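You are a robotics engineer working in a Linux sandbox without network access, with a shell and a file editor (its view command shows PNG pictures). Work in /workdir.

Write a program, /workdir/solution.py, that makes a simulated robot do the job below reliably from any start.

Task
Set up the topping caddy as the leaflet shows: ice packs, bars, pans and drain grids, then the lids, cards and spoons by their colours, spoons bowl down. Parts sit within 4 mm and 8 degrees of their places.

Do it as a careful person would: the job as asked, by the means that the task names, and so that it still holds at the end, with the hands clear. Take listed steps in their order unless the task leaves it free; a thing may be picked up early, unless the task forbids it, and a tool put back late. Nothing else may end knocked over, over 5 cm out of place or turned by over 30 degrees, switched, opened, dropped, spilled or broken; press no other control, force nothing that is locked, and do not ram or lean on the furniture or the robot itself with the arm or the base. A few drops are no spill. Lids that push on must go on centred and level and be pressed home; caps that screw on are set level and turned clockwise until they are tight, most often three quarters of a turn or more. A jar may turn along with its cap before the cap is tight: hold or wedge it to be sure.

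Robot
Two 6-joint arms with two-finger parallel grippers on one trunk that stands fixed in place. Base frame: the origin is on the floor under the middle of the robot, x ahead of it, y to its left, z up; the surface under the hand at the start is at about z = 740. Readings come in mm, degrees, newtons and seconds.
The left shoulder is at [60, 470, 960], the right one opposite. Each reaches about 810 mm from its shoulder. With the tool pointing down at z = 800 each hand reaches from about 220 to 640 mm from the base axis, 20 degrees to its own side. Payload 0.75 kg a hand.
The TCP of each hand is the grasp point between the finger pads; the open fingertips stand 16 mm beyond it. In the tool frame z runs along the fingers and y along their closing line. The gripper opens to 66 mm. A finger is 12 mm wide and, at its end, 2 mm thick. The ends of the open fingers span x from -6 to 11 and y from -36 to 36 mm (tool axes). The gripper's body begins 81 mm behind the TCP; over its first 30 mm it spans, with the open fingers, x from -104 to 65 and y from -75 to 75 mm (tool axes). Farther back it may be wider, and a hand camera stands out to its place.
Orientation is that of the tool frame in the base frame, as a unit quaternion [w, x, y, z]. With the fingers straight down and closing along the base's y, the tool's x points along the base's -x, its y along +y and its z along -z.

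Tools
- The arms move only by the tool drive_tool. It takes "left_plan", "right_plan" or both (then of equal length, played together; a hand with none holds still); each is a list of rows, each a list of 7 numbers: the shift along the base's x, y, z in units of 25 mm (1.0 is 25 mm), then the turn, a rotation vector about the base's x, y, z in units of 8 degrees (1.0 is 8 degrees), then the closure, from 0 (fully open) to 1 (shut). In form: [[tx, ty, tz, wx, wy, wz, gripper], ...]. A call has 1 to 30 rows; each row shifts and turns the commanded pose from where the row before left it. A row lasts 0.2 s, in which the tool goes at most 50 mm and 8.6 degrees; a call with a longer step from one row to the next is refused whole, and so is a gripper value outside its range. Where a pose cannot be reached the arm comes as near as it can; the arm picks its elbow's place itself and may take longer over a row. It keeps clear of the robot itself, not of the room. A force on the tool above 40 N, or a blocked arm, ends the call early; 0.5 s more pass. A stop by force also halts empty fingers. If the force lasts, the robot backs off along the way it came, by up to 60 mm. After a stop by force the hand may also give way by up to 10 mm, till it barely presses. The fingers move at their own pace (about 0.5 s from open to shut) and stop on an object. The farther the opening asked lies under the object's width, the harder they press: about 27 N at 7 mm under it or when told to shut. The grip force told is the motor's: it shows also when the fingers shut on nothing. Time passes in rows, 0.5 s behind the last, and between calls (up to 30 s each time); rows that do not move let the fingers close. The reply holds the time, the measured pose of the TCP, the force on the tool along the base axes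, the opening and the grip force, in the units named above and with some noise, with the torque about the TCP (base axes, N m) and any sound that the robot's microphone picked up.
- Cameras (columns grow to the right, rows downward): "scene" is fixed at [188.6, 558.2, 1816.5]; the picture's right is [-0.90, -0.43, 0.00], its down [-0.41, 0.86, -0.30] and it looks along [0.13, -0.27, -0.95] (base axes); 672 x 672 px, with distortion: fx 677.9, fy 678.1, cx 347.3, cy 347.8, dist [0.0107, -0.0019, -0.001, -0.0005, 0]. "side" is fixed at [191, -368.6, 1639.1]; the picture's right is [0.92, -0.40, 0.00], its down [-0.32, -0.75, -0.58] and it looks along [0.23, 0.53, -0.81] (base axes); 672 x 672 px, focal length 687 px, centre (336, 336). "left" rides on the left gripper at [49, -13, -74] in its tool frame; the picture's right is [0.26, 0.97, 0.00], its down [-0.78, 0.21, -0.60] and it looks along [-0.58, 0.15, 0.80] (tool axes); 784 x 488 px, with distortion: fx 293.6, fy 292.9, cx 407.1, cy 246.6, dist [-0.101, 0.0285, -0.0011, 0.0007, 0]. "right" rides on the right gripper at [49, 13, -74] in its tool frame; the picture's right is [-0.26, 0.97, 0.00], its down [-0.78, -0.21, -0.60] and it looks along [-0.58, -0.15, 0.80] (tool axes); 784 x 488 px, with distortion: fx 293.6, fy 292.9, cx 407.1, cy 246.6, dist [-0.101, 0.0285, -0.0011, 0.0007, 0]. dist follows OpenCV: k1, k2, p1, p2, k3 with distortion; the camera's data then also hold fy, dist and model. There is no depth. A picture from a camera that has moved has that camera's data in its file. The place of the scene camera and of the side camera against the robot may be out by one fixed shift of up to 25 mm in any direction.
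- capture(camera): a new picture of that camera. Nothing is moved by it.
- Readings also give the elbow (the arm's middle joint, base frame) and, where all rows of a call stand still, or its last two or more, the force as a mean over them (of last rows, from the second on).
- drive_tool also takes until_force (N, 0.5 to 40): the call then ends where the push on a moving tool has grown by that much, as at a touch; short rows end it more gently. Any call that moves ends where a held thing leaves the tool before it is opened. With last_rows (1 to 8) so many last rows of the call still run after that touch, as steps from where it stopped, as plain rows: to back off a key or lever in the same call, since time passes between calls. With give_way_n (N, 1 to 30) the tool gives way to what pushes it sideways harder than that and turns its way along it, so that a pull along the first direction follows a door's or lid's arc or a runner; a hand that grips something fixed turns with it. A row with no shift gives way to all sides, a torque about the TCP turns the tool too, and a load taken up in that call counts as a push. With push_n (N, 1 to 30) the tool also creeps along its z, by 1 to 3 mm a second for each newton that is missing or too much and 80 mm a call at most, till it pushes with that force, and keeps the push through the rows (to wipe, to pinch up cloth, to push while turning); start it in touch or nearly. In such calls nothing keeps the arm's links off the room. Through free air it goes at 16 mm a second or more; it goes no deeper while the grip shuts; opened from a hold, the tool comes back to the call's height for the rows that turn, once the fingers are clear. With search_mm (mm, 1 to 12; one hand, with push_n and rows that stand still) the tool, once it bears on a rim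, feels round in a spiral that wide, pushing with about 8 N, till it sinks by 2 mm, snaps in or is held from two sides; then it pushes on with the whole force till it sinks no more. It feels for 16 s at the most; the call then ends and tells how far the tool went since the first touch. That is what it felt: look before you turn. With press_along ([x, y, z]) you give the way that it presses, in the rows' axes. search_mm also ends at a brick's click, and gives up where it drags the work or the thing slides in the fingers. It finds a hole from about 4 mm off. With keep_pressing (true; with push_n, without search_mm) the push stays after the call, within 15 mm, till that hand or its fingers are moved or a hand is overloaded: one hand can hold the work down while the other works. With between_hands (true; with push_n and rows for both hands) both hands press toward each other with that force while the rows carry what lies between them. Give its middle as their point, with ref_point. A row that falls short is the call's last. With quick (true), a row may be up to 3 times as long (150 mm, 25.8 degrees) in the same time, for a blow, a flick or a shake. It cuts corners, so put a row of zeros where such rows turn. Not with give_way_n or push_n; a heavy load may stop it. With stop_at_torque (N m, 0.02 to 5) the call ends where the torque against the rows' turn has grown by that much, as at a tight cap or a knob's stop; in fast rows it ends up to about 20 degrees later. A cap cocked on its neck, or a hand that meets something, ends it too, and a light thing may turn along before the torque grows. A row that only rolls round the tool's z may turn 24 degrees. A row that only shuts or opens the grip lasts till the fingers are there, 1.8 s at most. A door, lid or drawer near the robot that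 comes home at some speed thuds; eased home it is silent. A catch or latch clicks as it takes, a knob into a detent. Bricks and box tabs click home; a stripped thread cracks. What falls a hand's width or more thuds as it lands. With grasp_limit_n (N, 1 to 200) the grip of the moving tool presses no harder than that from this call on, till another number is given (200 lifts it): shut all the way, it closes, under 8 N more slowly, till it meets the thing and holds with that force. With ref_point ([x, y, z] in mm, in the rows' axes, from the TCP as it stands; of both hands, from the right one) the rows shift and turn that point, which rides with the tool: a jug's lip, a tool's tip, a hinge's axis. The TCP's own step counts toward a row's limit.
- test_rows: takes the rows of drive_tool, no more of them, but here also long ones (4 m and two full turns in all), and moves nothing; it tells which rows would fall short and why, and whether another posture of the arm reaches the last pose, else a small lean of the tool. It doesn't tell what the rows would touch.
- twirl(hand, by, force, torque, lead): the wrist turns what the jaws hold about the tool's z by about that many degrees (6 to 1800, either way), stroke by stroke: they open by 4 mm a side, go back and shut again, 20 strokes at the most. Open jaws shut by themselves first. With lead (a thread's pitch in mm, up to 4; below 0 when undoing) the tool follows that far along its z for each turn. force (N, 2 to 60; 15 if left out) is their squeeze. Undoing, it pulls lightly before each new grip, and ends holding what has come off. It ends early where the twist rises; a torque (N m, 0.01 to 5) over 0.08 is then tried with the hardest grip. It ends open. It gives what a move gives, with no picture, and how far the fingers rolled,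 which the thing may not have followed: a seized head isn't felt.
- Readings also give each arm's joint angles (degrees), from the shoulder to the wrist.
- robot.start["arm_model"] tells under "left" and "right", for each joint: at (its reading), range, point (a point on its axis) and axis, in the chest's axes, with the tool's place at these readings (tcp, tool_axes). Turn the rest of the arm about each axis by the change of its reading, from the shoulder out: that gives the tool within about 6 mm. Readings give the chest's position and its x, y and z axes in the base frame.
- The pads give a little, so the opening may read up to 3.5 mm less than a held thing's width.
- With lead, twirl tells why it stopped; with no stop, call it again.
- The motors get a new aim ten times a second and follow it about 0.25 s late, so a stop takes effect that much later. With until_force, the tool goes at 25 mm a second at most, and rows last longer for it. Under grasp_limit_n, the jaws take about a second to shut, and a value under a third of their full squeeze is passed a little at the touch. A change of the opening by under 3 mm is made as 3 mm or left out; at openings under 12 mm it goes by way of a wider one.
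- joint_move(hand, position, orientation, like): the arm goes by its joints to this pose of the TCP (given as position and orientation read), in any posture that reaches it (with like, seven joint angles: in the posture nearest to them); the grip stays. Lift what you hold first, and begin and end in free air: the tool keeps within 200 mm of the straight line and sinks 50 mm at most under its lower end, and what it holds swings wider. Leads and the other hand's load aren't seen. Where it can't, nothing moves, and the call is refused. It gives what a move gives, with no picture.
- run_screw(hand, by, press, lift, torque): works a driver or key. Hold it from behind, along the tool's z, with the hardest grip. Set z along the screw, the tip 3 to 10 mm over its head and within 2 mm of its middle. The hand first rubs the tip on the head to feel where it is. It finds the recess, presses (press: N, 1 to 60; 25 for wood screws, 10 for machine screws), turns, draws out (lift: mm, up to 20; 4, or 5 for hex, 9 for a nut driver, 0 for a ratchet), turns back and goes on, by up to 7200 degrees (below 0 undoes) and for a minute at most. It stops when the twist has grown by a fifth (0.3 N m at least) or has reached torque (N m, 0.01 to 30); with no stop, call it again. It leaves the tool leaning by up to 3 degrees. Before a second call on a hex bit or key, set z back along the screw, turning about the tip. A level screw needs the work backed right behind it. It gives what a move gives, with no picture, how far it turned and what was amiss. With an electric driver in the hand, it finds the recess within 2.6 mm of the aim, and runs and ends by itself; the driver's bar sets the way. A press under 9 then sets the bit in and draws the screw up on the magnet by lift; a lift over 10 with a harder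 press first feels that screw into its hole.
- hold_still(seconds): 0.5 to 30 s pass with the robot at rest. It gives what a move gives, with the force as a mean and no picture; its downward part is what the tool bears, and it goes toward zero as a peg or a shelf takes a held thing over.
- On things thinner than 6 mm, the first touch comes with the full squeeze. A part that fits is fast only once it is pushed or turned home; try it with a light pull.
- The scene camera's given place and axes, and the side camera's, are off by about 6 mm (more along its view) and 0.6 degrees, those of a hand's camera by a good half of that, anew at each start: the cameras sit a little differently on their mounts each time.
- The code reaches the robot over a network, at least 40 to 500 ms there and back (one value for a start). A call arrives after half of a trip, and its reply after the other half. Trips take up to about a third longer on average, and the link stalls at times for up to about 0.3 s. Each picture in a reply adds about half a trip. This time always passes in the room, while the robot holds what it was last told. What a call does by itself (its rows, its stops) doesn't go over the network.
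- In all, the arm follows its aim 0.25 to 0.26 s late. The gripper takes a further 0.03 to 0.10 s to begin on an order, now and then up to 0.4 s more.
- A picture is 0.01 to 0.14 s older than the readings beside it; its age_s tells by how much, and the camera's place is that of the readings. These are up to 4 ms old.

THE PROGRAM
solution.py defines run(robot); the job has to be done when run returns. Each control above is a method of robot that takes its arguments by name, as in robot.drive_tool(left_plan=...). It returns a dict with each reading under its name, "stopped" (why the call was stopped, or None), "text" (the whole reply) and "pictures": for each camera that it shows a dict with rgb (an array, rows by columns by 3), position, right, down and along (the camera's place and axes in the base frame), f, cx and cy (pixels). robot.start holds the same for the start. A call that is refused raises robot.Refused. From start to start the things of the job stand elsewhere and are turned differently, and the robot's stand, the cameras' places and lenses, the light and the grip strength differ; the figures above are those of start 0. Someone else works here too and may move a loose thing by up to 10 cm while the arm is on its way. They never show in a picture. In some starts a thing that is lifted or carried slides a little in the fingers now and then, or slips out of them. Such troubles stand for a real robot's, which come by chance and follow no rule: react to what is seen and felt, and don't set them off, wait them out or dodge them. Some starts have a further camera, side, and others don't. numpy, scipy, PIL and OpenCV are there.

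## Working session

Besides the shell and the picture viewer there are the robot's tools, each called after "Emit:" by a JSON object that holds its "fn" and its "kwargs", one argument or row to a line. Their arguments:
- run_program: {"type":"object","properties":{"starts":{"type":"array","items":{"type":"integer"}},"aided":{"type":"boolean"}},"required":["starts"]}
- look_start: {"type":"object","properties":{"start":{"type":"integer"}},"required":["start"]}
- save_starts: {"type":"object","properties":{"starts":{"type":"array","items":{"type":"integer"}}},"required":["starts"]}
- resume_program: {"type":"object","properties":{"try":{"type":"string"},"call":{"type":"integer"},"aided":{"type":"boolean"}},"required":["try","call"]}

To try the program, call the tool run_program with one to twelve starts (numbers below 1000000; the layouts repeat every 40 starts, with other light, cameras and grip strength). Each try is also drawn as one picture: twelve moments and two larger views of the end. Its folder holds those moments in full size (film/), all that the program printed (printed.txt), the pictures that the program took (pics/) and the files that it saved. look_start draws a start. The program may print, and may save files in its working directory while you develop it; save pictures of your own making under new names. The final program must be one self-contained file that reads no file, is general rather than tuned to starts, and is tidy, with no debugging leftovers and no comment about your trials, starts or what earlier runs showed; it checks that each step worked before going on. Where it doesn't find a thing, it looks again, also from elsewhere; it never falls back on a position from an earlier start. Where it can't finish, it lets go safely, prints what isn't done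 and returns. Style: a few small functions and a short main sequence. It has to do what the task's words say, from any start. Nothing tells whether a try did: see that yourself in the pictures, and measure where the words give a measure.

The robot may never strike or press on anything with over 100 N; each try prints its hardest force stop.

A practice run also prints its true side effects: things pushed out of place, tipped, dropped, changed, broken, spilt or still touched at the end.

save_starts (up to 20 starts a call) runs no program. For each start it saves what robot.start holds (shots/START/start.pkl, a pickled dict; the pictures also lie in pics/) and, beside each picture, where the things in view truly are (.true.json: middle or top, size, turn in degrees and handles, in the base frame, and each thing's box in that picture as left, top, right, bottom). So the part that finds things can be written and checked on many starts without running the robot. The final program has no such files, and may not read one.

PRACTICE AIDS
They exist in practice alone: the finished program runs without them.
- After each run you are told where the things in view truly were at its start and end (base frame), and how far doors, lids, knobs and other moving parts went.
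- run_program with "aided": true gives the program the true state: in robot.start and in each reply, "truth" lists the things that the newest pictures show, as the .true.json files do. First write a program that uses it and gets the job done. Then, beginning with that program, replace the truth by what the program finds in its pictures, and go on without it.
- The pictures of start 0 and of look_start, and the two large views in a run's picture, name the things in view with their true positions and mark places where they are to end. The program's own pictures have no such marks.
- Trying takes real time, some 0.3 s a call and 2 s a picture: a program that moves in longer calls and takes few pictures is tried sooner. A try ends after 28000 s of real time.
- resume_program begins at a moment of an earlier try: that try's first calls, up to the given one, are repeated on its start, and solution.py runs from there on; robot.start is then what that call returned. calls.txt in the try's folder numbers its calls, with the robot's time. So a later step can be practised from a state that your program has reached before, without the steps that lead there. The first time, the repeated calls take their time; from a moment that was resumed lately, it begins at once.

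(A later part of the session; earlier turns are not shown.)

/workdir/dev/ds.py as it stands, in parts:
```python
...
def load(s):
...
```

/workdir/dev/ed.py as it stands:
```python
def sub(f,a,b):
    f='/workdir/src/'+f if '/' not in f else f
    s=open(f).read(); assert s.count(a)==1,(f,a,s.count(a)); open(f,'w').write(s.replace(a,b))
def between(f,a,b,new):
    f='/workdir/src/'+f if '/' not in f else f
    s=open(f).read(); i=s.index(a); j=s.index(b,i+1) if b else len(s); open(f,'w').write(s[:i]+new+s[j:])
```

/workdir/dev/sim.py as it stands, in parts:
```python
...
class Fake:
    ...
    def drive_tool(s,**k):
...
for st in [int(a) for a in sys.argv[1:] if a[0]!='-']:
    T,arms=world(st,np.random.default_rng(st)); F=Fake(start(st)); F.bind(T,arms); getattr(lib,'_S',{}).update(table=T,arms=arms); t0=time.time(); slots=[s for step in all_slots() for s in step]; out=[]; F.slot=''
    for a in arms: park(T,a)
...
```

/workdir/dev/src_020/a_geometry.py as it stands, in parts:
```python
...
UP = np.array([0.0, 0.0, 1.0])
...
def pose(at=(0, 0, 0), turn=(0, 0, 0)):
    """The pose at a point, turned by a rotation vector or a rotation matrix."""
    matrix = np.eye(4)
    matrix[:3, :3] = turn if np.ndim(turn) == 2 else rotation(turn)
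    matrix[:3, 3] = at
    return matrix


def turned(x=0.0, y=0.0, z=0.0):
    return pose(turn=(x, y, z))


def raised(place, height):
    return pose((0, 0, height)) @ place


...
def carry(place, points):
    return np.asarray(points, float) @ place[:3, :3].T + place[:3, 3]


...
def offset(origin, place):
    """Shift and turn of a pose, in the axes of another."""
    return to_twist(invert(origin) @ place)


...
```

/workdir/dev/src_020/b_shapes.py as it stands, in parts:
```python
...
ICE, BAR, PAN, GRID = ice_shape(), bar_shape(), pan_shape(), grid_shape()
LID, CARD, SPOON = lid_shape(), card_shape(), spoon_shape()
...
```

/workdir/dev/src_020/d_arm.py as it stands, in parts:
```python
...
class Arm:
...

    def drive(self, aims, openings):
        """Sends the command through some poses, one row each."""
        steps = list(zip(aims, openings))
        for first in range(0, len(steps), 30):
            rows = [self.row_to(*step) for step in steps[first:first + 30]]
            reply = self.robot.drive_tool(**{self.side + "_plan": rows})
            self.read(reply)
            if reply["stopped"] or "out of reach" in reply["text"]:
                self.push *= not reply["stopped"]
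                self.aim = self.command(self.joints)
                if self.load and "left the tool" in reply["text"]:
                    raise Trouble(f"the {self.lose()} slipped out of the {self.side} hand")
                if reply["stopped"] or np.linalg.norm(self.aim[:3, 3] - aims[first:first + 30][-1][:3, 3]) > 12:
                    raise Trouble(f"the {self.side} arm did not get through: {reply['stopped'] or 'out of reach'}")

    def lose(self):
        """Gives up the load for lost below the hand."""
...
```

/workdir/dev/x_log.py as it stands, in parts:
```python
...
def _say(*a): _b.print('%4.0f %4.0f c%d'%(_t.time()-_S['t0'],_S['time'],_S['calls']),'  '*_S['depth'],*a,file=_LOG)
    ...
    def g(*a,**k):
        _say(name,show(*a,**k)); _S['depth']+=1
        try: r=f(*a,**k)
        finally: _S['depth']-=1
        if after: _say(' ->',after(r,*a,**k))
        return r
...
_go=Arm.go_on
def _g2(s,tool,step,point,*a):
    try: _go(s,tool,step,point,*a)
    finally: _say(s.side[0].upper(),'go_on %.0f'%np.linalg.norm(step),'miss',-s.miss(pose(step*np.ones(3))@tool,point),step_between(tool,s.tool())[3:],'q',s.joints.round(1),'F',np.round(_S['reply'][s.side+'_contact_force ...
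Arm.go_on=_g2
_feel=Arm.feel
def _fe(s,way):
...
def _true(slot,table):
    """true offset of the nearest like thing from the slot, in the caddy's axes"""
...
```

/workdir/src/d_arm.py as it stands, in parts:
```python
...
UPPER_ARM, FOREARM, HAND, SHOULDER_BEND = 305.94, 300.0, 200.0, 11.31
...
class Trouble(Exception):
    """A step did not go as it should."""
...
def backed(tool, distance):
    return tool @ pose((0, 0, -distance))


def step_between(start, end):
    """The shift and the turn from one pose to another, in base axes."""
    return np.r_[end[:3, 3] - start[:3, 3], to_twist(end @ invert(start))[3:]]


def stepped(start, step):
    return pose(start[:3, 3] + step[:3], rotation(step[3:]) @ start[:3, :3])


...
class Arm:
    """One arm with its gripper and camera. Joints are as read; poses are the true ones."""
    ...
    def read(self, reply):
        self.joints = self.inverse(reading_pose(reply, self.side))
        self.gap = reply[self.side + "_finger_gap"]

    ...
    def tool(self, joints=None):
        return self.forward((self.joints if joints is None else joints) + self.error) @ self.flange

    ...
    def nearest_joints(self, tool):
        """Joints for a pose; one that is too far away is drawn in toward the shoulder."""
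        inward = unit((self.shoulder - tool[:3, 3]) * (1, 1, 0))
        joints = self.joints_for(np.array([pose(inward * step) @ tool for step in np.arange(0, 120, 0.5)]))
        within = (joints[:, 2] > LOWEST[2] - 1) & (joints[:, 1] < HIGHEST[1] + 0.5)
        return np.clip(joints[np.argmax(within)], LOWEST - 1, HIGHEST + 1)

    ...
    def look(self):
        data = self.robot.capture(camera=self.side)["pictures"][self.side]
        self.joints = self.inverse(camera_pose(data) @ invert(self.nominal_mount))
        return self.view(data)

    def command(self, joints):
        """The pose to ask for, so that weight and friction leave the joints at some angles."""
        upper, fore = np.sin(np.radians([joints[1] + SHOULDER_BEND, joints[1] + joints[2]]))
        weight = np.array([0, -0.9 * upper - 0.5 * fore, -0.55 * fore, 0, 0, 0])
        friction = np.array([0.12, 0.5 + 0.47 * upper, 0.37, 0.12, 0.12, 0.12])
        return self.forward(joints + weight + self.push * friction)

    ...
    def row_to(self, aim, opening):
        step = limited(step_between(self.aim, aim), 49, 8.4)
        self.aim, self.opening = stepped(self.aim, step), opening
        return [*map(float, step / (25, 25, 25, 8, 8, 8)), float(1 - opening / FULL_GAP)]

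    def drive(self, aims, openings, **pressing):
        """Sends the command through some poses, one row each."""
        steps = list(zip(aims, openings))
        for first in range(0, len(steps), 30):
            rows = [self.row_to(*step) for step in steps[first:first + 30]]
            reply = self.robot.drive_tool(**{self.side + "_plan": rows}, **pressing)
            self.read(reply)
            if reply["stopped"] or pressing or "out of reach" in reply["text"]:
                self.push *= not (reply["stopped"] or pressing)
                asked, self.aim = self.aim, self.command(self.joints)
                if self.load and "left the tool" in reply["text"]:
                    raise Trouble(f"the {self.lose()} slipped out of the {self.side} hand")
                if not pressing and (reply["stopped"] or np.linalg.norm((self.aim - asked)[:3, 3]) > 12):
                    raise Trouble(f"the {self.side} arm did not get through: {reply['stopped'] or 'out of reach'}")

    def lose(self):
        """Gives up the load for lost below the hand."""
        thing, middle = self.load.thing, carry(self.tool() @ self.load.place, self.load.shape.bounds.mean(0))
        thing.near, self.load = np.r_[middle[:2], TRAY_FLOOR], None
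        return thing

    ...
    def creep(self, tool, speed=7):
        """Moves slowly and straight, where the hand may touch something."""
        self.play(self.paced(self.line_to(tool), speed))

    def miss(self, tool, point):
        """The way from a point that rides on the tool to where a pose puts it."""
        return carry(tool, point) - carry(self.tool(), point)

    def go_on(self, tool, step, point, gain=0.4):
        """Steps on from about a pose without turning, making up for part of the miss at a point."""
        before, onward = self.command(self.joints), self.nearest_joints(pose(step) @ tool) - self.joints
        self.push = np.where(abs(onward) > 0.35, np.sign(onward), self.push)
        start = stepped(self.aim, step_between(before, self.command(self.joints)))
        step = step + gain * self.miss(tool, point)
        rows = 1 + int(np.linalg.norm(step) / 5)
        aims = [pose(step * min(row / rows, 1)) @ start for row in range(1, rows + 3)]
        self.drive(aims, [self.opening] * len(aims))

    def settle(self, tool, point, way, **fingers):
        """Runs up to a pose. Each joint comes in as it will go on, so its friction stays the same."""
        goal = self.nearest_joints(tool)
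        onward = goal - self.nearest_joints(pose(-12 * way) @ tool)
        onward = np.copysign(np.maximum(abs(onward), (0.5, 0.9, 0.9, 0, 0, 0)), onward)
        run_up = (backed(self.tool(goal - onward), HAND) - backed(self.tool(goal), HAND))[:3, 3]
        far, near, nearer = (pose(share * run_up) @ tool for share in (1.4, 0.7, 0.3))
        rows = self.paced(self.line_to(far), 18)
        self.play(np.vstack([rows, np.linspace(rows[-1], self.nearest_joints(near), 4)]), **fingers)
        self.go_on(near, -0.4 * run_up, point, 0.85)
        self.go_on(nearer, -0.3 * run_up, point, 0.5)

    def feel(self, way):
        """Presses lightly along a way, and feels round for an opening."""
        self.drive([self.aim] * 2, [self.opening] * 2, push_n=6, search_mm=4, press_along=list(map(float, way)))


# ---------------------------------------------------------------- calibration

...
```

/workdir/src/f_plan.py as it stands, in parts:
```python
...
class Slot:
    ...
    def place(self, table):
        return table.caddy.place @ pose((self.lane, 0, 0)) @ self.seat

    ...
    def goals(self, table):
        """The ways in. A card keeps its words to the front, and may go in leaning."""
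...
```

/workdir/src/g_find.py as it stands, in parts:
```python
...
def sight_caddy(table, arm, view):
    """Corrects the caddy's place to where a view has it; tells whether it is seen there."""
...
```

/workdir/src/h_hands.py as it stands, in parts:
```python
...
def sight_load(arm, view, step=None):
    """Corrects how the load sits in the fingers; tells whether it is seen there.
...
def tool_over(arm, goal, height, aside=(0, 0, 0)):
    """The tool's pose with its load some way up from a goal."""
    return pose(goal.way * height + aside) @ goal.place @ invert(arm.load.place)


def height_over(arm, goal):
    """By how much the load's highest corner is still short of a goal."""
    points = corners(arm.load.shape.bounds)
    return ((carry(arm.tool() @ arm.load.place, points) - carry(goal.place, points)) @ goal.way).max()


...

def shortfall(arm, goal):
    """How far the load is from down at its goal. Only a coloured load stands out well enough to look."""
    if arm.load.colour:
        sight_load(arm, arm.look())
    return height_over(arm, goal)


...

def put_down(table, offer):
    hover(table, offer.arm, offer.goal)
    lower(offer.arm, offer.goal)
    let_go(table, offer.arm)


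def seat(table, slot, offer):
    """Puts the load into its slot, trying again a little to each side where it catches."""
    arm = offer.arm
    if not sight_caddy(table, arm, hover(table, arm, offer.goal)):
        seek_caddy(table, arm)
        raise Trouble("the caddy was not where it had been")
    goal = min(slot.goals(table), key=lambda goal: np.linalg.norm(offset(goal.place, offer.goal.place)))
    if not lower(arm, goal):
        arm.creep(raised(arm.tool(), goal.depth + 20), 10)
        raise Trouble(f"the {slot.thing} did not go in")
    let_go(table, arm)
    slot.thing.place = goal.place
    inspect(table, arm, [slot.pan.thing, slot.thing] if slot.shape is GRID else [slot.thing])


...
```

Emit:
{"fn": "run_program", "kwargs": {
  "starts": [0,1,5,6,11],
  "aided": true
}}

```text
start 0: the program ran to its end; ended at 2628 s after 1221 calls; force stops 0; side effects: none; picture: runs/022_start0/film.png
truly, at the start (base frame, mm): topping caddy middle [416.0, 248.0, 775.0], turned -22.0 degrees; ice pack middle [512.0, 42.0, 754.0], turned -93.0 degrees; pan bar middle [362.0, -138.0, 756.0], turned -90.0 degrees; ice pack middle [512.0, -36.0, 754.0], turned -87.0 degrees; pan bar middle [362.0, -174.0, 756.0], turned -90.0 degrees; topping pan middle [352.0, 660.0, 769.0], turned -90.0 degrees; drain grid middle [357.0, 44.0, 758.0], turned -90.0 degrees; yellow pan lid middle [493.0, 566.0, 758.0], turned -90.0 degrees; cheese card middle [584.0, 479.0, 764.0], turned -90.0 degrees; yellow topping spoon middle [530.0, -134.0, 753.0], turned 90.0 degrees; topping pan middle [352.0, 566.0, 769.0], turned -90.0 degrees; drain grid middle [357.0, -22.0, 758.0], turned -90.0 degrees; green pan lid middle [494.0, 472.0, 758.0], turned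 -90.0 degrees; chives card middle [583.0, 655.0, 764.0], turned -90.0 degrees; green topping spoon middle [530.0, -172.0, 753.0], turned 90.0 degrees; topping pan middle [353.0, 472.0, 769.0], turned -90.0 degrees
truly, at the end (base frame, mm): topping caddy middle [417.0, 248.0, 775.0], turned -22.0 degrees; ice pack middle [512.0, 42.0, 754.0], turned -93.0 degrees; pan bar middle [384.0, 270.0, 804.0], turned 158.0 degrees; ice pack middle [512.0, -36.0, 754.0], turned -87.0 degrees; pan bar middle [459.0, 244.0, 786.0], turned -20.0 degrees; topping pan middle [352.0, 660.0, 769.0], turned -90.0 degrees; drain grid middle [358.0, 45.0, 758.0], turned -90.0 degrees; yellow pan lid middle [494.0, 566.0, 758.0], turned -90.0 degrees; cheese card middle [312.0, 195.0, 772.0], turned 158.0 degrees; yellow topping spoon middle [385.0, 349.0, 813.0], turned -24.0 degrees; topping pan middle [353.0, 566.0, 769.0], turned -90.0 degrees; drain grid middle [357.0, -21.0, 758.0], turned -90.0 degrees; green pan lid middle [420.0, 256.0, 832.0], turned 160.0 degrees; chives card middle [583.0, 655.0, 764.0], turned -90.0 degrees; green topping spoon middle [530.0, -172.0, 753.0], turned 90.0 degrees; topping pan middle [419.0, 256.0, 799.0], turned 160.0 degrees
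GIVE UP the bar is not in its place
GIVE UP the bar is not in its place
GIVE UP the yellow spoon is not in its place

start 1: the program ran to its end; ended at 2214 s after 1000 calls; force stops 0; side effects: none; picture: runs/022_start1/film.png
truly, at the start (base frame, mm): topping caddy middle [461.0, 166.0, 775.0], turned 180.0 degrees; ice pack middle [520.0, -74.0, 754.0], turned -93.0 degrees; pan bar middle [369.0, -254.0, 756.0], turned -90.0 degrees; ice pack middle [520.0, -152.0, 754.0], turned -87.0 degrees; pan bar middle [369.0, -290.0, 756.0], turned -90.0 degrees; topping pan middle [358.0, 559.0, 769.0], turned -90.0 degrees; drain grid middle [365.0, -72.0, 758.0], turned -90.0 degrees; yellow pan lid middle [499.0, 465.0, 758.0], turned -90.0 degrees; cheese card middle [589.0, 377.0, 764.0], turned -90.0 degrees; yellow topping spoon middle [537.0, -250.0, 753.0], turned 90.0 degrees; topping pan middle [358.0, 465.0, 769.0], turned -90.0 degrees; drain grid middle [365.0, -138.0, 758.0], turned -90.0 degrees; green pan lid middle [499.0, 371.0, 758.0], turned -90.0 degrees; chives card middle [589.0, 553.0, 764.0], turned -90.0 degrees; green topping spoon middle [537.0, -288.0, 753.0], turned 90.0 degrees; topping pan middle [358.0, 371.0, 769.0], turned -90.0 degrees
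truly, at the end (base frame, mm): topping caddy middle [453.0, 161.0, 775.0], turned 179.0 degrees; ice pack middle [520.0, -74.0, 754.0], turned -93.0 degrees; pan bar middle [308.0, -187.0, 759.0], turned 83.0 degrees; ice pack middle [520.0, -152.0, 754.0], turned -87.0 degrees; pan bar middle [415.0, 160.0, 785.0], turned 179.0 degrees; topping pan middle [358.0, 559.0, 769.0], turned -90.0 degrees; drain grid middle [365.0, -72.0, 758.0], turned -90.0 degrees; yellow pan lid middle [499.0, 465.0, 758.0], turned -90.0 degrees; cheese card middle [521.0, 298.0, 741.0], turned 2.0 degrees; yellow topping spoon middle [535.0, 82.0, 812.0], turned -73.0 degrees; topping pan middle [358.0, 465.0, 769.0], turned -90.0 degrees; drain grid middle [363.0, -135.0, 758.0], turned -90.0 degrees; green pan lid middle [460.0, 157.0, 831.0], turned 178.0 degrees; chives card middle [589.0, 553.0, 764.0], turned -90.0 degrees; green topping spoon middle [537.0, -288.0, 753.0], turned 90.0 degrees; topping pan middle [460.0, 156.0, 799.0], turned 178.0 degrees
GIVE UP the bar is not in its place
GIVE UP the bar is not in its place
GIVE UP the pan is not in its place
GIVE UP the green lid is not in its place
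GIVE UP the yellow card is not in its place
GIVE UP the yellow spoon is not in its place

start 5: the program ran to its end; ended at 1677 s after 624 calls; force stops 0; side effects: none; picture: runs/022_start5/film.png
truly, at the start (base frame, mm): topping caddy middle [507.0, 225.0, 775.0], turned -85.0 degrees; ice pack middle [570.0, -3.0, 754.0], turned -96.0 degrees; pan bar middle [411.0, -174.0, 756.0], turned -93.0 degrees; ice pack middle [566.0, -81.0, 754.0], turned -90.0 degrees; pan bar middle [409.0, -210.0, 756.0], turned -93.0 degrees; topping pan middle [408.0, 609.0, 769.0], turned -90.0 degrees; drain grid middle [416.0, 8.0, 758.0], turned -93.0 degrees; yellow pan lid middle [549.0, 515.0, 758.0], turned -90.0 degrees; cheese card middle [639.0, 427.0, 764.0], turned -90.0 degrees; yellow topping spoon middle [578.0, -180.0, 753.0], turned 87.0 degrees; topping pan middle [408.0, 515.0, 769.0], turned -90.0 degrees; drain grid middle [412.0, -58.0, 758.0], turned -93.0 degrees; green pan lid middle [549.0, 421.0, 758.0], turned -90.0 degrees; chives card middle [639.0, 603.0, 764.0], turned -90.0 degrees; green topping spoon middle [576.0, -218.0, 753.0], turned 87.0 degrees; topping pan middle [408.0, 421.0, 769.0], turned -90.0 degrees
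truly, at the end (base frame, mm): topping caddy middle [503.0, 229.0, 775.0], turned -85.0 degrees; ice pack middle [570.0, -3.0, 754.0], turned -96.0 degrees; pan bar middle [506.0, 267.0, 804.0], turned 95.0 degrees; ice pack middle [566.0, -81.0, 754.0], turned -90.0 degrees; pan bar middle [514.0, 191.0, 804.0], turned 95.0 degrees; topping pan middle [406.0, 613.0, 769.0], turned -89.0 degrees; drain grid middle [416.0, 9.0, 758.0], turned -93.0 degrees; yellow pan lid middle [548.0, 520.0, 758.0], turned -90.0 degrees; cheese card middle [408.0, 297.0, 772.0], turned 95.0 degrees; yellow topping spoon middle [617.0, 351.0, 750.0], turned 42.0 degrees; topping pan middle [407.0, 519.0, 769.0], turned -89.0 degrees; drain grid middle [412.0, -58.0, 758.0], turned -93.0 degrees; green pan lid middle [511.0, 228.0, 832.0], turned -85.0 degrees; chives card middle [637.0, 608.0, 764.0], turned -90.0 degrees; green topping spoon middle [576.0, -218.0, 753.0], turned 87.0 degrees; topping pan middle [510.0, 229.0, 799.0], turned -85.0 degrees
GIVE UP the yellow spoon is not in its place

start 6: the program ran to its end; ended at 1625 s after 694 calls; force stops 0; side effects: none; picture: runs/022_start6/film.png
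truly, at the start (base frame, mm): topping caddy middle [468.0, 129.0, 775.0], turned 83.0 degrees; ice pack middle [580.0, -107.0, 754.0], turned -93.0 degrees; pan bar middle [429.0, -286.0, 756.0], turned -90.0 degrees; ice pack middle [580.0, -185.0, 754.0], turned -87.0 degrees; pan bar middle [429.0, -322.0, 756.0], turned -90.0 degrees; topping pan middle [408.0, 509.0, 769.0], turned -90.0 degrees; drain grid middle [425.0, -104.0, 758.0], turned -90.0 degrees; yellow pan lid middle [549.0, 415.0, 758.0], turned -90.0 degrees; cheese card middle [639.0, 327.0, 764.0], turned -90.0 degrees; yellow topping spoon middle [597.0, -283.0, 753.0], turned 90.0 degrees; topping pan middle [408.0, 415.0, 769.0], turned -90.0 degrees; drain grid middle [425.0, -170.0, 758.0], turned -90.0 degrees; green pan lid middle [549.0, 321.0, 758.0], turned -90.0 degrees; chives card middle [639.0, 503.0, 764.0], turned -90.0 degrees; green topping spoon middle [596.0, -321.0, 753.0], turned 90.0 degrees; topping pan middle [408.0, 321.0, 769.0], turned -90.0 degrees
truly, at the end (base frame, mm): topping caddy middle [450.0, 148.0, 775.0], turned 79.0 degrees; ice pack middle [580.0, -107.0, 754.0], turned -93.0 degrees; pan bar middle [441.0, 111.0, 786.0], turned 80.0 degrees; ice pack middle [580.0, -185.0, 754.0], turned -87.0 degrees; pan bar middle [451.0, 187.0, 804.0], turned 79.0 degrees; topping pan middle [412.0, 519.0, 769.0], turned -91.0 degrees; drain grid middle [425.0, -104.0, 758.0], turned -90.0 degrees; yellow pan lid middle [551.0, 422.0, 758.0], turned -91.0 degrees; cheese card middle [513.0, 63.0, 765.0], turned -101.0 degrees; yellow topping spoon middle [423.0, 59.0, 785.0], turned -99.0 degrees; topping pan middle [410.0, 425.0, 769.0], turned -91.0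 degrees; drain grid middle [425.0, -170.0, 758.0], turned -90.0 degrees; green pan lid middle [446.0, 153.0, 832.0], turned -100.0 degrees; chives card middle [643.0, 508.0, 764.0], turned -91.0 degrees; green topping spoon middle [596.0, -321.0, 753.0], turned 90.0 degrees; topping pan middle [445.0, 152.0, 799.0], turned -100.0 degrees
GIVE UP the bar is not in its place
GIVE UP the green lid is not in its place
GIVE UP the yellow card is not in its place
GIVE UP the yellow spoon is not in its place

start 11: the program ran to its end; ended at 1388 s after 581 calls; force stops 0; side effects: none; picture: runs/022_start11/film.png
truly, at the start (base frame, mm): topping caddy middle [465.0, 162.0, 775.0], turned -101.0 degrees; ice pack middle [527.0, -64.0, 754.0], turned -94.0 degrees; pan bar middle [373.0, -240.0, 756.0], turned -91.0 degrees; ice pack middle [525.0, -142.0, 754.0], turned -88.0 degrees; pan bar middle [372.0, -276.0, 756.0], turned -91.0 degrees; topping pan middle [358.0, 559.0, 769.0], turned -90.0 degrees; drain grid middle [372.0, -58.0, 758.0], turned -91.0 degrees; yellow pan lid middle [499.0, 465.0, 758.0], turned -90.0 degrees; cheese card middle [589.0, 377.0, 764.0], turned -90.0 degrees; yellow topping spoon middle [541.0, -240.0, 753.0], turned 89.0 degrees; topping pan middle [358.0, 465.0, 769.0], turned -90.0 degrees; drain grid middle [371.0, -124.0, 758.0], turned -91.0 degrees; green pan lid middle [499.0, 371.0, 758.0], turned -90.0 degrees; chives card middle [589.0, 553.0, 764.0], turned -90.0 degrees; green topping spoon middle [540.0, -278.0, 753.0], turned 89.0 degrees; topping pan middle [358.0, 371.0, 769.0], turned -90.0 degrees
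truly, at the end (base frame, mm): topping caddy middle [458.0, 160.0, 775.0], turned -98.0 degrees; ice pack middle [527.0, -64.0, 754.0], turned -94.0 degrees; pan bar middle [471.0, 197.0, 804.0], turned 81.0 degrees; ice pack middle [525.0, -142.0, 754.0], turned -88.0 degrees; pan bar middle [459.0, 122.0, 804.0], turned -99.0 degrees; topping pan middle [358.0, 559.0, 769.0], turned -90.0 degrees; drain grid middle [372.0, -58.0, 758.0], turned -91.0 degrees; yellow pan lid middle [499.0, 465.0, 758.0], turned -90.0 degrees; cheese card middle [381.0, 248.0, 772.0], turned 81.0 degrees; yellow topping spoon middle [593.0, 289.0, 751.0], turned -45.0 degrees; topping pan middle [358.0, 465.0, 769.0], turned -90.0 degrees; drain grid middle [371.0, -124.0, 758.0], turned -91.0 degrees; green pan lid middle [466.0, 159.0, 832.0], turned -100.0 degrees; chives card middle [589.0, 553.0, 764.0], turned -90.0 degrees; green topping spoon middle [540.0, -278.0, 753.0], turned 89.0 degrees; topping pan middle [465.0, 159.0, 799.0], turned -100.0 degrees
GIVE UP the yellow spoon is not in its place
CRASH <run_path>.Trouble: the left arm is held up
```

```bash
cd /workdir; cat > dev/fe.sh <<'E'
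#!/bin/bash
grep -E "FILL|TRIAL|FEEL|TRUE|LOWER|PRINT|DONE" /workdir/runs/$1/log.txt | sed -E 's/^ *[0-9]+ +[0-9]+ //; s/ +/ /g; s/array//g; s/np.float64//g; s/np\.//g; s/\[ /[/g; s/ \]/]/g'| cut -c1-${2:-280}
E
bash dev/fe.sh 022_start5 | head -48
```

```text
c51 FILL bar -38
c70 -> ('LOWER', 'bar', True, (-0.0), 'true', None)
c88 TRIAL bar [0.7 2.3 0.]
c93 FEEL bar 3s [0.6 0.3 -8. 0. -0. -0.1] F [-2 1 4] time_s: 257.6
c93 -> ('LOWER', 'bar', True_, (3.0), 'true', (([-1.6, -0.5, 33.]), 'yaw', 0.0, 'tilt', 1))
c94 TRUE bar (([-0.2, 4.4, 6.]), 'yaw', 0.0, 'tilt', 6)
c98 TRIAL bar [-0.9 -2.2 0.]
c103 FEEL bar 8s [0.1 2.6 -11.8 0.3 -0.8 0.3] F [-2 0 3] time_s: 280.8
c103 -> ('LOWER', 'bar', False_, (8.2), 'true', (([-2.2, 3.5, 63.]), 'yaw', 0.0, 'tilt', 5))
c104 TRUE bar (([-0.4, 1.4, 0.]), 'yaw', 0.0, 'tilt', 1)
c106 TRIAL bar [-0.9 -1.4 0.]
c112 FEEL bar 17s [-1. 0.2 -0.6 0.3 0.9 -0.] F [3 -4 6] time_s: 311.3
c112 -> ('LOWER', 'bar', False_, (5.1), 'true', (([-0.4, 1.4, 30.]), 'yaw', 0.0, 'tilt', 1))
c113 TRUE bar (([0.6, 1. , 0.]), 'yaw', 0.0, 'tilt', 1)
c121 FEEL bar 17s [-2.8 -0.7 -4.9 0.7 1. -0.1] F [-6 3 12] time_s: 341.9
c121 -> ('LOWER', 'bar', False_, (4.5), 'true', (([-10.3, 2.1, 27.]), 'yaw', 1.0, 'tilt', 1))
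c122 PRINT the bar did not go in
c129 FEEL bar 4s [-0.2 1.9 -7.6 0.2 -1.3 -0.] F [-1 0 4] time_s: 359.6
c129 -> ('LOWER', 'bar', False_, (9.8), 'true', (([3.6, 0.6, 23.]), 'yaw', 0.0, 'tilt', 2))
c130 PRINT the bar did not go in
c137 FEEL bar 16s [-4. 0.3 -7.8 0.1 0.8 0.6] F [-1 0 3] time_s: 388.9
c137 -> ('LOWER', 'bar', True_, (3.1), 'true', (([-0.5, 0.1, 29.]), 'yaw', 0.0, 'tilt', 4))
c143 DONE bar [-0.3 -1.1 -0.1 0.2 2.3 -0.] true (([0.4, -1. , 0.]), 'yaw', 0.0, 'tilt', 0)
c143 FILL bar 38
c163 -> ('LOWER', 'bar', True, (-1.8), 'true', (([-75.6, -1. , 0.]), 'yaw', 0.0, 'tilt', 0))
c185 TRIAL bar [0.4 2.2 0.]
c190 FEEL bar 2s [0.8 0.3 -5.9 0. -0. 0.1] F [3 -1 5] time_s: 514.9
c190 -> ('LOWER', 'bar', False_, (4.4), 'true', (([-1. , 0.2, 34.]), 'yaw', 0.0, 'tilt', 1))
c191 TRUE bar (([1.3, 3. , 6.]), 'yaw', 0.0, 'tilt', 6)
c193 TRIAL bar [-1.3 1.5 0.]
c198 FEEL bar 9s [6.7 -4.7 -17. -0.9 -2.9 1.3] F [4 -3 1] time_s: 535.7
c198 -> ('LOWER', 'bar', True_, (-0.5), 'true', (([1.3, 3. , 36.]), 'yaw', 0.0, 'tilt', 5))
c199 TRUE bar (([5.1, 10.6, 1.]), 'yaw', 1.0, 'tilt', 15)
c203 TRIAL bar [-0.8 1.6 0.]
c208 FEEL bar 11s [6.8 -1. -38.9 -0.8 -1.9 0.4] F [1 0 3] time_s: 562.5
c208 -> ('LOWER', 'bar', True_, (-23.0), 'true', (([3.8, 7.7, 55.]), 'yaw', 1.0, 'tilt', 14))
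c209 TRUE bar (([1.8, 7.9, -17.]), 'yaw', 0.0, 'tilt', 29)
c215 PRINT the left arm did not get through: out of reach
c226 FEEL bar 7s [2.9 -0.8 -7.2 0.1 -0.1 -0.6] F [0 0 2] time_s: 603.8
c226 -> ('LOWER', 'bar', True_, (-3.0), 'true', (([-1.5, -3.2, 66.]), 'yaw', 0.0, 'tilt', 13))
c253 -> ('LOWER', 'bar', True, (0.0), 'true', (([3.7, -0.6, 65.]), 'yaw', -1.0, 'tilt', 0))
c259 DONE bar [0. -0.1 0. 0.1 2.2 -0.1] true (([-0.3, -0.3, 0.]), 'yaw', 0.0, 'tilt', 0)
c259 FILL pan 0.0
c272 TRIAL pan [-3.2 1.4 0.]
c279 -> ('LOWER', 'pan', True, (0.1), 'true', (([-0.3, 1.1, 56.]), 'yaw', 0.0, 'tilt', 0))
c280 TRUE pan (([-2.5, -0.8, 0.]), 'yaw', 0.0, 'tilt', 0)
c282 TRIAL pan [-2.2 -3.2 0.]
c288 FEEL pan 20s [3.7 0.8 -25.5 -0.8 -1. 0.8] F [-2 0 5] time_s: 751.8
```

```bash
cd /workdir; for s in 5 11; do echo == $s; bash dev/fe.sh 022_start$s | sed -n '/FILL green lid/,$p' | sed -E "s/ time_s.*//; s/, 'true', \(.*\)\)$//; s/\('LOWER', '[a-z ]*',//; s/'yaw', //; s/'tilt', //; s/(green|yellow) //" | grep -v DONE | awk '{k=$0; sub(/^c[0-9]+ /,"",k); printf "%s%s", ($2=="TRIAL"||$2=="FILL")?"\n"$1" ":" | ", k}' | cut -c1-330; echo; done; grep -h "FEEL" runs/022_start5/log.txt | head -1 >/dev/null; grep -iE "felt|sank|sunk|search|drag" runs/022_start5/calls.txt | head -3 | cut -c1-300
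```

```text
== 5

c330 FILL lid 0.0
c343 TRIAL lid [0.4 -1.6 0.] | ->  True, (0.3) | TRUE lid (([-0.5, -0.9, 1.5]), 1.0, 0)
c350 TRIAL lid [-0.2 1.6 0.] | ->  True, (0.1) | TRUE lid (([0.9, 3. , 1.5]), 1.0, 0)
c357 TRIAL lid [-0.7 1.7 0.] | ->  True, (-0.1) | TRUE lid (([-0.2, 2.1, 1.5]), 1.0, 0)
c364 TRIAL lid [-0.1 1.7 0.] | ->  True, (0.6) | TRUE lid (([0.9, 3. , 1.5]), 1.0, 0)
c371 TRIAL lid [1.9 0.4 0.] | FEEL lid 18s [0.3 2. -0.7 0.1 0.2 3.2] F [2 1 6] | ->  False_, (6.4) | TRUE lid (([1.9, 2.9, 7.5]), 5.0, 2) | ->  True, (0.3)
c391 FILL card -76.0
c406 TRIAL card [1.4 0.7 0.] | FEEL card 11s [-1.3 2.7 -13.6 0.8 -0.3 -0.5] F [1 0 3] | ->  True_, (1.1) | TRUE card (([-0.1, -0.6, 0.]), 0.0, 1)
c415 TRIAL card [2.1 -0.3 0.] | ->  True, (0.6) | TRUE card (([1. , 0.3, 0.]), 1.0, 0)
c424 TRIAL card [2.4 -0.2 0.] | FEEL card 16s [-1.7 5.1 -12.6 0.7 -2.7 -0.1] F [1 -1 4] | ->  False_, (4.1) | TRUE card (([-1.2, -1.5, 1.]), 0.0, 4)
c433 TRIAL card [2.7 -0.1 0.] | FEEL card 17s [-2.6 5.1 -13.7 1.2 -2.5 -0.7] F [1 0 5] | ->  True_, (1.9) | TRUE card (([-1.2, -1.5, 0.]), 0.0, 3)
c442 TRIAL card [-1.2 -1.7 0.] | FEEL card 8s [2.9 -0. -13.7 0.3 -0.2 -0.] F [-3 0 6] | ->  True_, (1.3) | TRUE card (([-0. , 0.4, 0.]), 0.0, 0) | ->  True, (0.6)
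c464 FILL spoon -76.0
c493 TRIAL spoon [1.6 -1.9 0.] | FEEL spoon 18s [-1. -2.2 -1.2 -0.3 1.1 -0.6] F [-6 0 4] | ->  False_, (4.3) | TRUE spoon (([-0.2, -0.1, -0.5]), 1.0, 3)
c508 TRIAL spoon [-0.9 -2.3 0.] | FEEL spoon 20s [-0.6 -1.4 -32.6 0. -0.7 -0.2] F [-3 2 5] | ->  False_, (5.1) | TRUE spoon (([0.8, -0.2, -0.5]), 2.0, 3)
c519 TRIAL spoon [2.2 1.4 0.] | FEEL spoon 21s [-1.6 -2.9 -41.5 -0.2 -1.2 -0.5] F [6 -2 9] | ->  False_, (3.4) | TRUE spoon (([1.8, 0.7, -0.5]), 3.0, 4)
c529 TRIAL spoon [0.1 1.7 0.] | FEEL spoon 22s [1.9 -0.7 -58.9 -0.3 -0.9 0.8] F [4 0 11] | ->  False_, (3.5) | TRUE spoon (([1.1, 3.7, -0.5]), 4.0, 5)
c538 TRIAL spoon [1.6 0.3 0.] | FEEL spoon 21s [-1. -2.3 -45.1 -0.3 -1.1 0.5] F [4 -2 10] | ->  False_, (6.0) | TRUE spoon (([1.8, 0.7, -0.5]), 3.0, 4) | FEEL spoon 22s [0.2 0. -58.8 -0.2 -0.9 1.4] F [6 0 8] | ->  False_, (6.6) | PRINT the spoon did not go in | FEEL spoon 12s [4.5 1.3 -57.7 -0.3 -1.1 0.7] F [-1 0 5] | ->  False_

== 11

c252 FILL lid 0.0
c265 TRIAL lid [-0.6 1.5 0.] | ->  True, (1.0) | TRUE lid (([0.4, 1.2, 1.5]), -1.0, 0)
c272 TRIAL lid [0.9 -2.3 0.] | FEEL lid 17s [-5.6 2.2 0.3 0. 0.2 2.8] F [-3 -1 2] | ->  False_, (7.8) | TRUE lid (([-0.8, -8.2, 5.5]), 2.0, 4)
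c281 TRIAL lid [0.6 -1.6 0.] | FEEL lid 13s [0.1 6.3 -6.1 0.6 0.1 0.2] F [1 1 3] | ->  True_, (0.5) | TRUE lid (([-2.3, -0.3, 0.5]), 0.0, 0)
c290 TRIAL lid [2. 0.5 0.] | FEEL lid 14s [-1.6 6.9 -7. -0.4 -0.3 1.] F [0 0 4] | ->  True_, (-0.2) | TRUE lid (([-3.1, -1.5, 0.5]), 0.0, 0)
c299 TRIAL lid [-0. 1.8 0.] | FEEL lid 5s [-2.3 2.3 -6.3 0.1 -1.1 0.3] F [0 0 4] | ->  True_, (-0.1) | TRUE lid (([-0.2, -0.9, 0.5]), -1.0, 0) | ->  True, (0.6)
c319 FILL card -76.0
c333 TRIAL card [2.3 -1.3 0.] | FEEL card 16s [-0.2 6.6 -12.9 0.1 -0.5 -0.2] F [0 0 4] | ->  True_, (2.2) | TRUE card (([-1.4, -0.3, 1.]), 1.0, 3)
c342 TRIAL card [-2.4 -0.9 0.] | FEEL card 12s [-6.7 7.7 -0.5 -0.2 -0.4 -4.] F [-2 -1 7] | ->  False_, (12.5) | TRUE card (([-7.3, -6.5, 14.]), -3.0, 1)
c351 TRIAL card [2.3 -0.4 0.] | FEEL card 3s [-0.3 0.7 -13.7 -3.3 -0.8 -0.9] F [-2 2 5] | ->  True_, (-1.3) | TRUE card (([1.6, 0.3, 0.]), 0.0, 0)
c360 TRIAL card [0.5 -2.2 0.] | FEEL card 18s [-1.4 0.2 -12.6 0.6 -0.7 0.5] F [6 4 9] | ->  True_, (0.2) | TRUE card (([1.8, -0.7, 0.]), 1.0, 2)
c369 TRIAL card [0.7 -1.4 0.] | FEEL card 11s [1.8 2.7 -13.8 0.4 0.3 1.3] F [-3 2 4] | ->  True_, (-0.3) | TRUE card (([-1.6, 1.5, 0.]), 0.0, 2) | ->  True, (-0.4)
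c391 FILL spoon -76.0
c422 TRIAL spoon [-1.8 -1.6 0.] | FEEL spoon 20s [1. -1.9 -35. -0.8 -1.4 -0.2] F [-1 0 7] | ->  True_, (0.2) | TRUE spoon (([1.7, 2.4, -0.5]), -1.0, 1)
c435 TRIAL spoon [-1.6 0.9 0.] | FEEL spoon 19s [-0.4 1.5 -23.4 -0.6 -0.9 -0.5] F [0 0 7] | ->  False_, (3.4) | TRUE spoon (([-0.3, 2.1, -0.5]), -1.0, 1)
c447 TRIAL spoon [1.2 1.8 0.] | FEEL spoon 8s [-3.7 -1.2 -56.9 -1. -0.5 -0.8] F [-2 2 2] | ->  True_, (1.8) | TRUE spoon (([1.8, 1.4, -0.5]), -5.0, 4)
c458 TRIAL spoon [2. 1.5 0.] | FEEL spoon 20s [-0.2 1.5 -31.9 -0.6 -0.9 -0.9] F [-1 1 6] | ->  False_, (4.6) | TRUE spoon (([0.7, 2.2, -0.5]), -4.0, 2)
c471 TRIAL spoon [0.2 -2.7 0.] | FEEL spoon 12s [-5. -0.2 -57.5 -3.1 -4.9 -1.3] F [-4 2 0] | ->  False_, (4.0) | TRUE spoon (([1.1, -0.7, 0.5]), -4.0, 5) | FEEL spoon 17s [-1.6 1.1 -1. 0.2 -0.2 -0.2] F [-1 1 5] | ->  False_, (9.8) | PRINT the spoon did not go in | FEEL spoon 9s [5.7 16. -58.5 -0.5 0.2 -0.3] F [-5 2 1] | ->  Fals
```

```bash
cd /workdir; python - <<'E'
import sys; sys.path.insert(0,'dev')
from ed import *
between('d_arm.py','    def drive(self, aims, openings, **pressing):','    def lose(self)','''    def drive(self, aims, openings):
        """Sends the command through some poses, one row each."""
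        steps = list(zip(aims, openings))
        for first in range(0, len(steps), 30):
            rows = [self.row_to(*step) for step in steps[first:first + 30]]
            reply = self.robot.drive_tool(**{self.side + "_plan": rows})
            self.read(reply)
            if reply["stopped"] or "out of reach" in reply["text"]:
                self.push *= not reply["stopped"]
                asked, self.aim = self.aim, self.command(self.joints)
                if self.load and "left the tool" in reply["text"]:
                    raise Trouble(f"the {self.lose()} slipped out of the {self.side} hand")
                if reply["stopped"] or np.linalg.norm((self.aim - asked)[:3, 3]) > 12:
                    raise Trouble(f"the {self.side} arm did not get through: {reply['stopped'] or 'out of reach'}")

''')
between('d_arm.py','    def go_on(self','    def settle(','''    def go_on(self, tool, step, point, gain=0.4, wiggle=0.0):
        """Steps on from about a pose, making up for part of the miss at a point.

        The wrist may wiggle the fingers in circles of some mm on the way: it has the least friction.
        """
        before, onward = self.command(self.joints), self.nearest_joints(pose(step) @ tool) - self.joints
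        self.push = np.where(abs(onward) > 0.35, np.sign(onward), self.push)
        wrist = backed(stepped(self.aim, step_between(before, self.command(self.joints))), HAND)
        step, aims = step + gain * self.miss(tool, point), []
        for share in np.linspace(0, 1, 29 if wiggle else 2 + int(np.linalg.norm(step) / 5))[1:]:
            sway = np.degrees(wiggle / HAND) * np.sin(np.pi * share ** 1.4) ** 0.6 * np.exp(22j * share)
            sunk = pose(step * share ** (0.55 if wiggle else 1))
            aims.append(backed(sunk @ wrist @ turned(sway.real, sway.imag), -HAND))
        self.drive(aims + aims[-1:] * 2, [self.opening] * (len(aims) + 2))

''')
between('d_arm.py','    def feel(self','# ---------------------------------------------------------------- calibration','\n')
between('h_hands.py','def shortfall(','def put_down','''def lower(arm, goal, wiggle=0.0):
    """Lowers the load to its goal, wiggling it past the rim; tells whether it got there."""
    foot, home = carry(arm.load.place, arm.load.shape.bounds.mean(0)), tool_over(arm, goal, 0)
    heights = [goal.depth + 2, goal.depth - 3.5, *np.arange(goal.depth - 9, 4, -12), -1.5]
    arm.settle(pose(goal.way * heights[0]) @ home, foot, -goal.way)
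    for before, height in itertools.pairwise(heights):
        arm.go_on(pose(goal.way * before) @ home, goal.way * (height - before), foot, wiggle=wiggle * (before > goal.depth))
        if arm.miss(home, foot) @ -goal.way > max(height, 0) + 4.5:
            return False
    if arm.load.colour:    # a grey load does not stand out enough in there
        sight_load(arm, arm.look())
    return height_over(arm, goal) < max(goal.depth / 3, 3.5)


''')
sub('h_hands.py','if not lower(arm, goal):','if not lower(arm, goal, 3 if slot.shape in (BAR, LID, CARD, SPOON) or slot.thing.setbacks else 0):')
s=open('dev/x_log.py').read()
i=s.index('_feel=Arm.feel'); j=s.index('_KEY={'); s=s[:i]+s[j:]
s=s.replace('def _g2(s,tool,step,point,*a):\n    try: _go(s,tool,step,point,*a)','def _g2(s,tool,step,point,*a,**k):\n    try: _go(s,tool,step,point,*a,**k)')
open('dev/x_log.py','w').write(s)
E
cat > dev/x_feel.py <<'E'
LOOSE=1
_all=all_slots
def all_slots():
    s=_all(); return [s[1],[s[2][1]],[s[4][1]],[s[5][0]],[s[6][0]]]
_lower=lower; _N={}
def lower(arm,goal,wiggle=0):
    sh=arm.load.shape; rng=np.random.default_rng(_S['calls'])
    if goal.depth>6 and not _N.get(sh) and sh is not PAN:
        _N[sh]=1
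        for r,w in ((0,0),(0,2.5),(1.3,2.5),(1.3,3.5),(0,0),(2,3.5),(2,2.5),(2.6,3.5))[:6 if sh is SPOON else 8]:
            a=rng.uniform(0,6.28); d=np.array([np.cos(a),np.sin(a),0])*r
            ok=_lower(arm,replace(goal,place=pose(_S['table'].caddy.place[:3,:3]@d)@goal.place),w); h=height_over(arm,goal)
            arm.look(); t=_true(_S['slot'],_S['table']) or [np.full(3,99.),0,0,0,0]
            _say('TRIAL',sh.name,r,w,int(ok),'%.1f'%h,*d[:2].round(1),*t[0].round(1),t[4],*_S['cad']['centre'][:2])
            arm.creep(raised(arm.tool(),goal.depth+20),10); v=arm.look(); sight_load(arm,v,30*UP); sight_caddy(_S['table'],arm,v)
            goal=min(_S['slot'].goals(_S['table']),key=lambda g:np.linalg.norm(offset(g.place,goal.place)))
    return _lower(arm,goal,wiggle)
_fill2=fill
def fill(table,arms,slot):
    _S['left']=6; _fill2(table,arms,slot)
_adv=advance
def advance(*a):
    _S['left']-=1
    if _S['left']<0: raise Trouble('enough')
    _adv(*a)
E
cd dev; sed -i "s/update(table=T,arms=arms)/update(table=T,arms=arms,cad=dict(centre=[0,0]))/" sim.py; timeout 300 python sim.py 1 -xx_log.py -xx_feel.py 2>&1 | tail -3; cd ..; python dev/build.py x_log.py x_feel.py x_guard.py x_lim.py
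```

```text
1 84 37 20 66 75 96 calls 380 pics 132 rows 3491 20s {}
1902 lines
```

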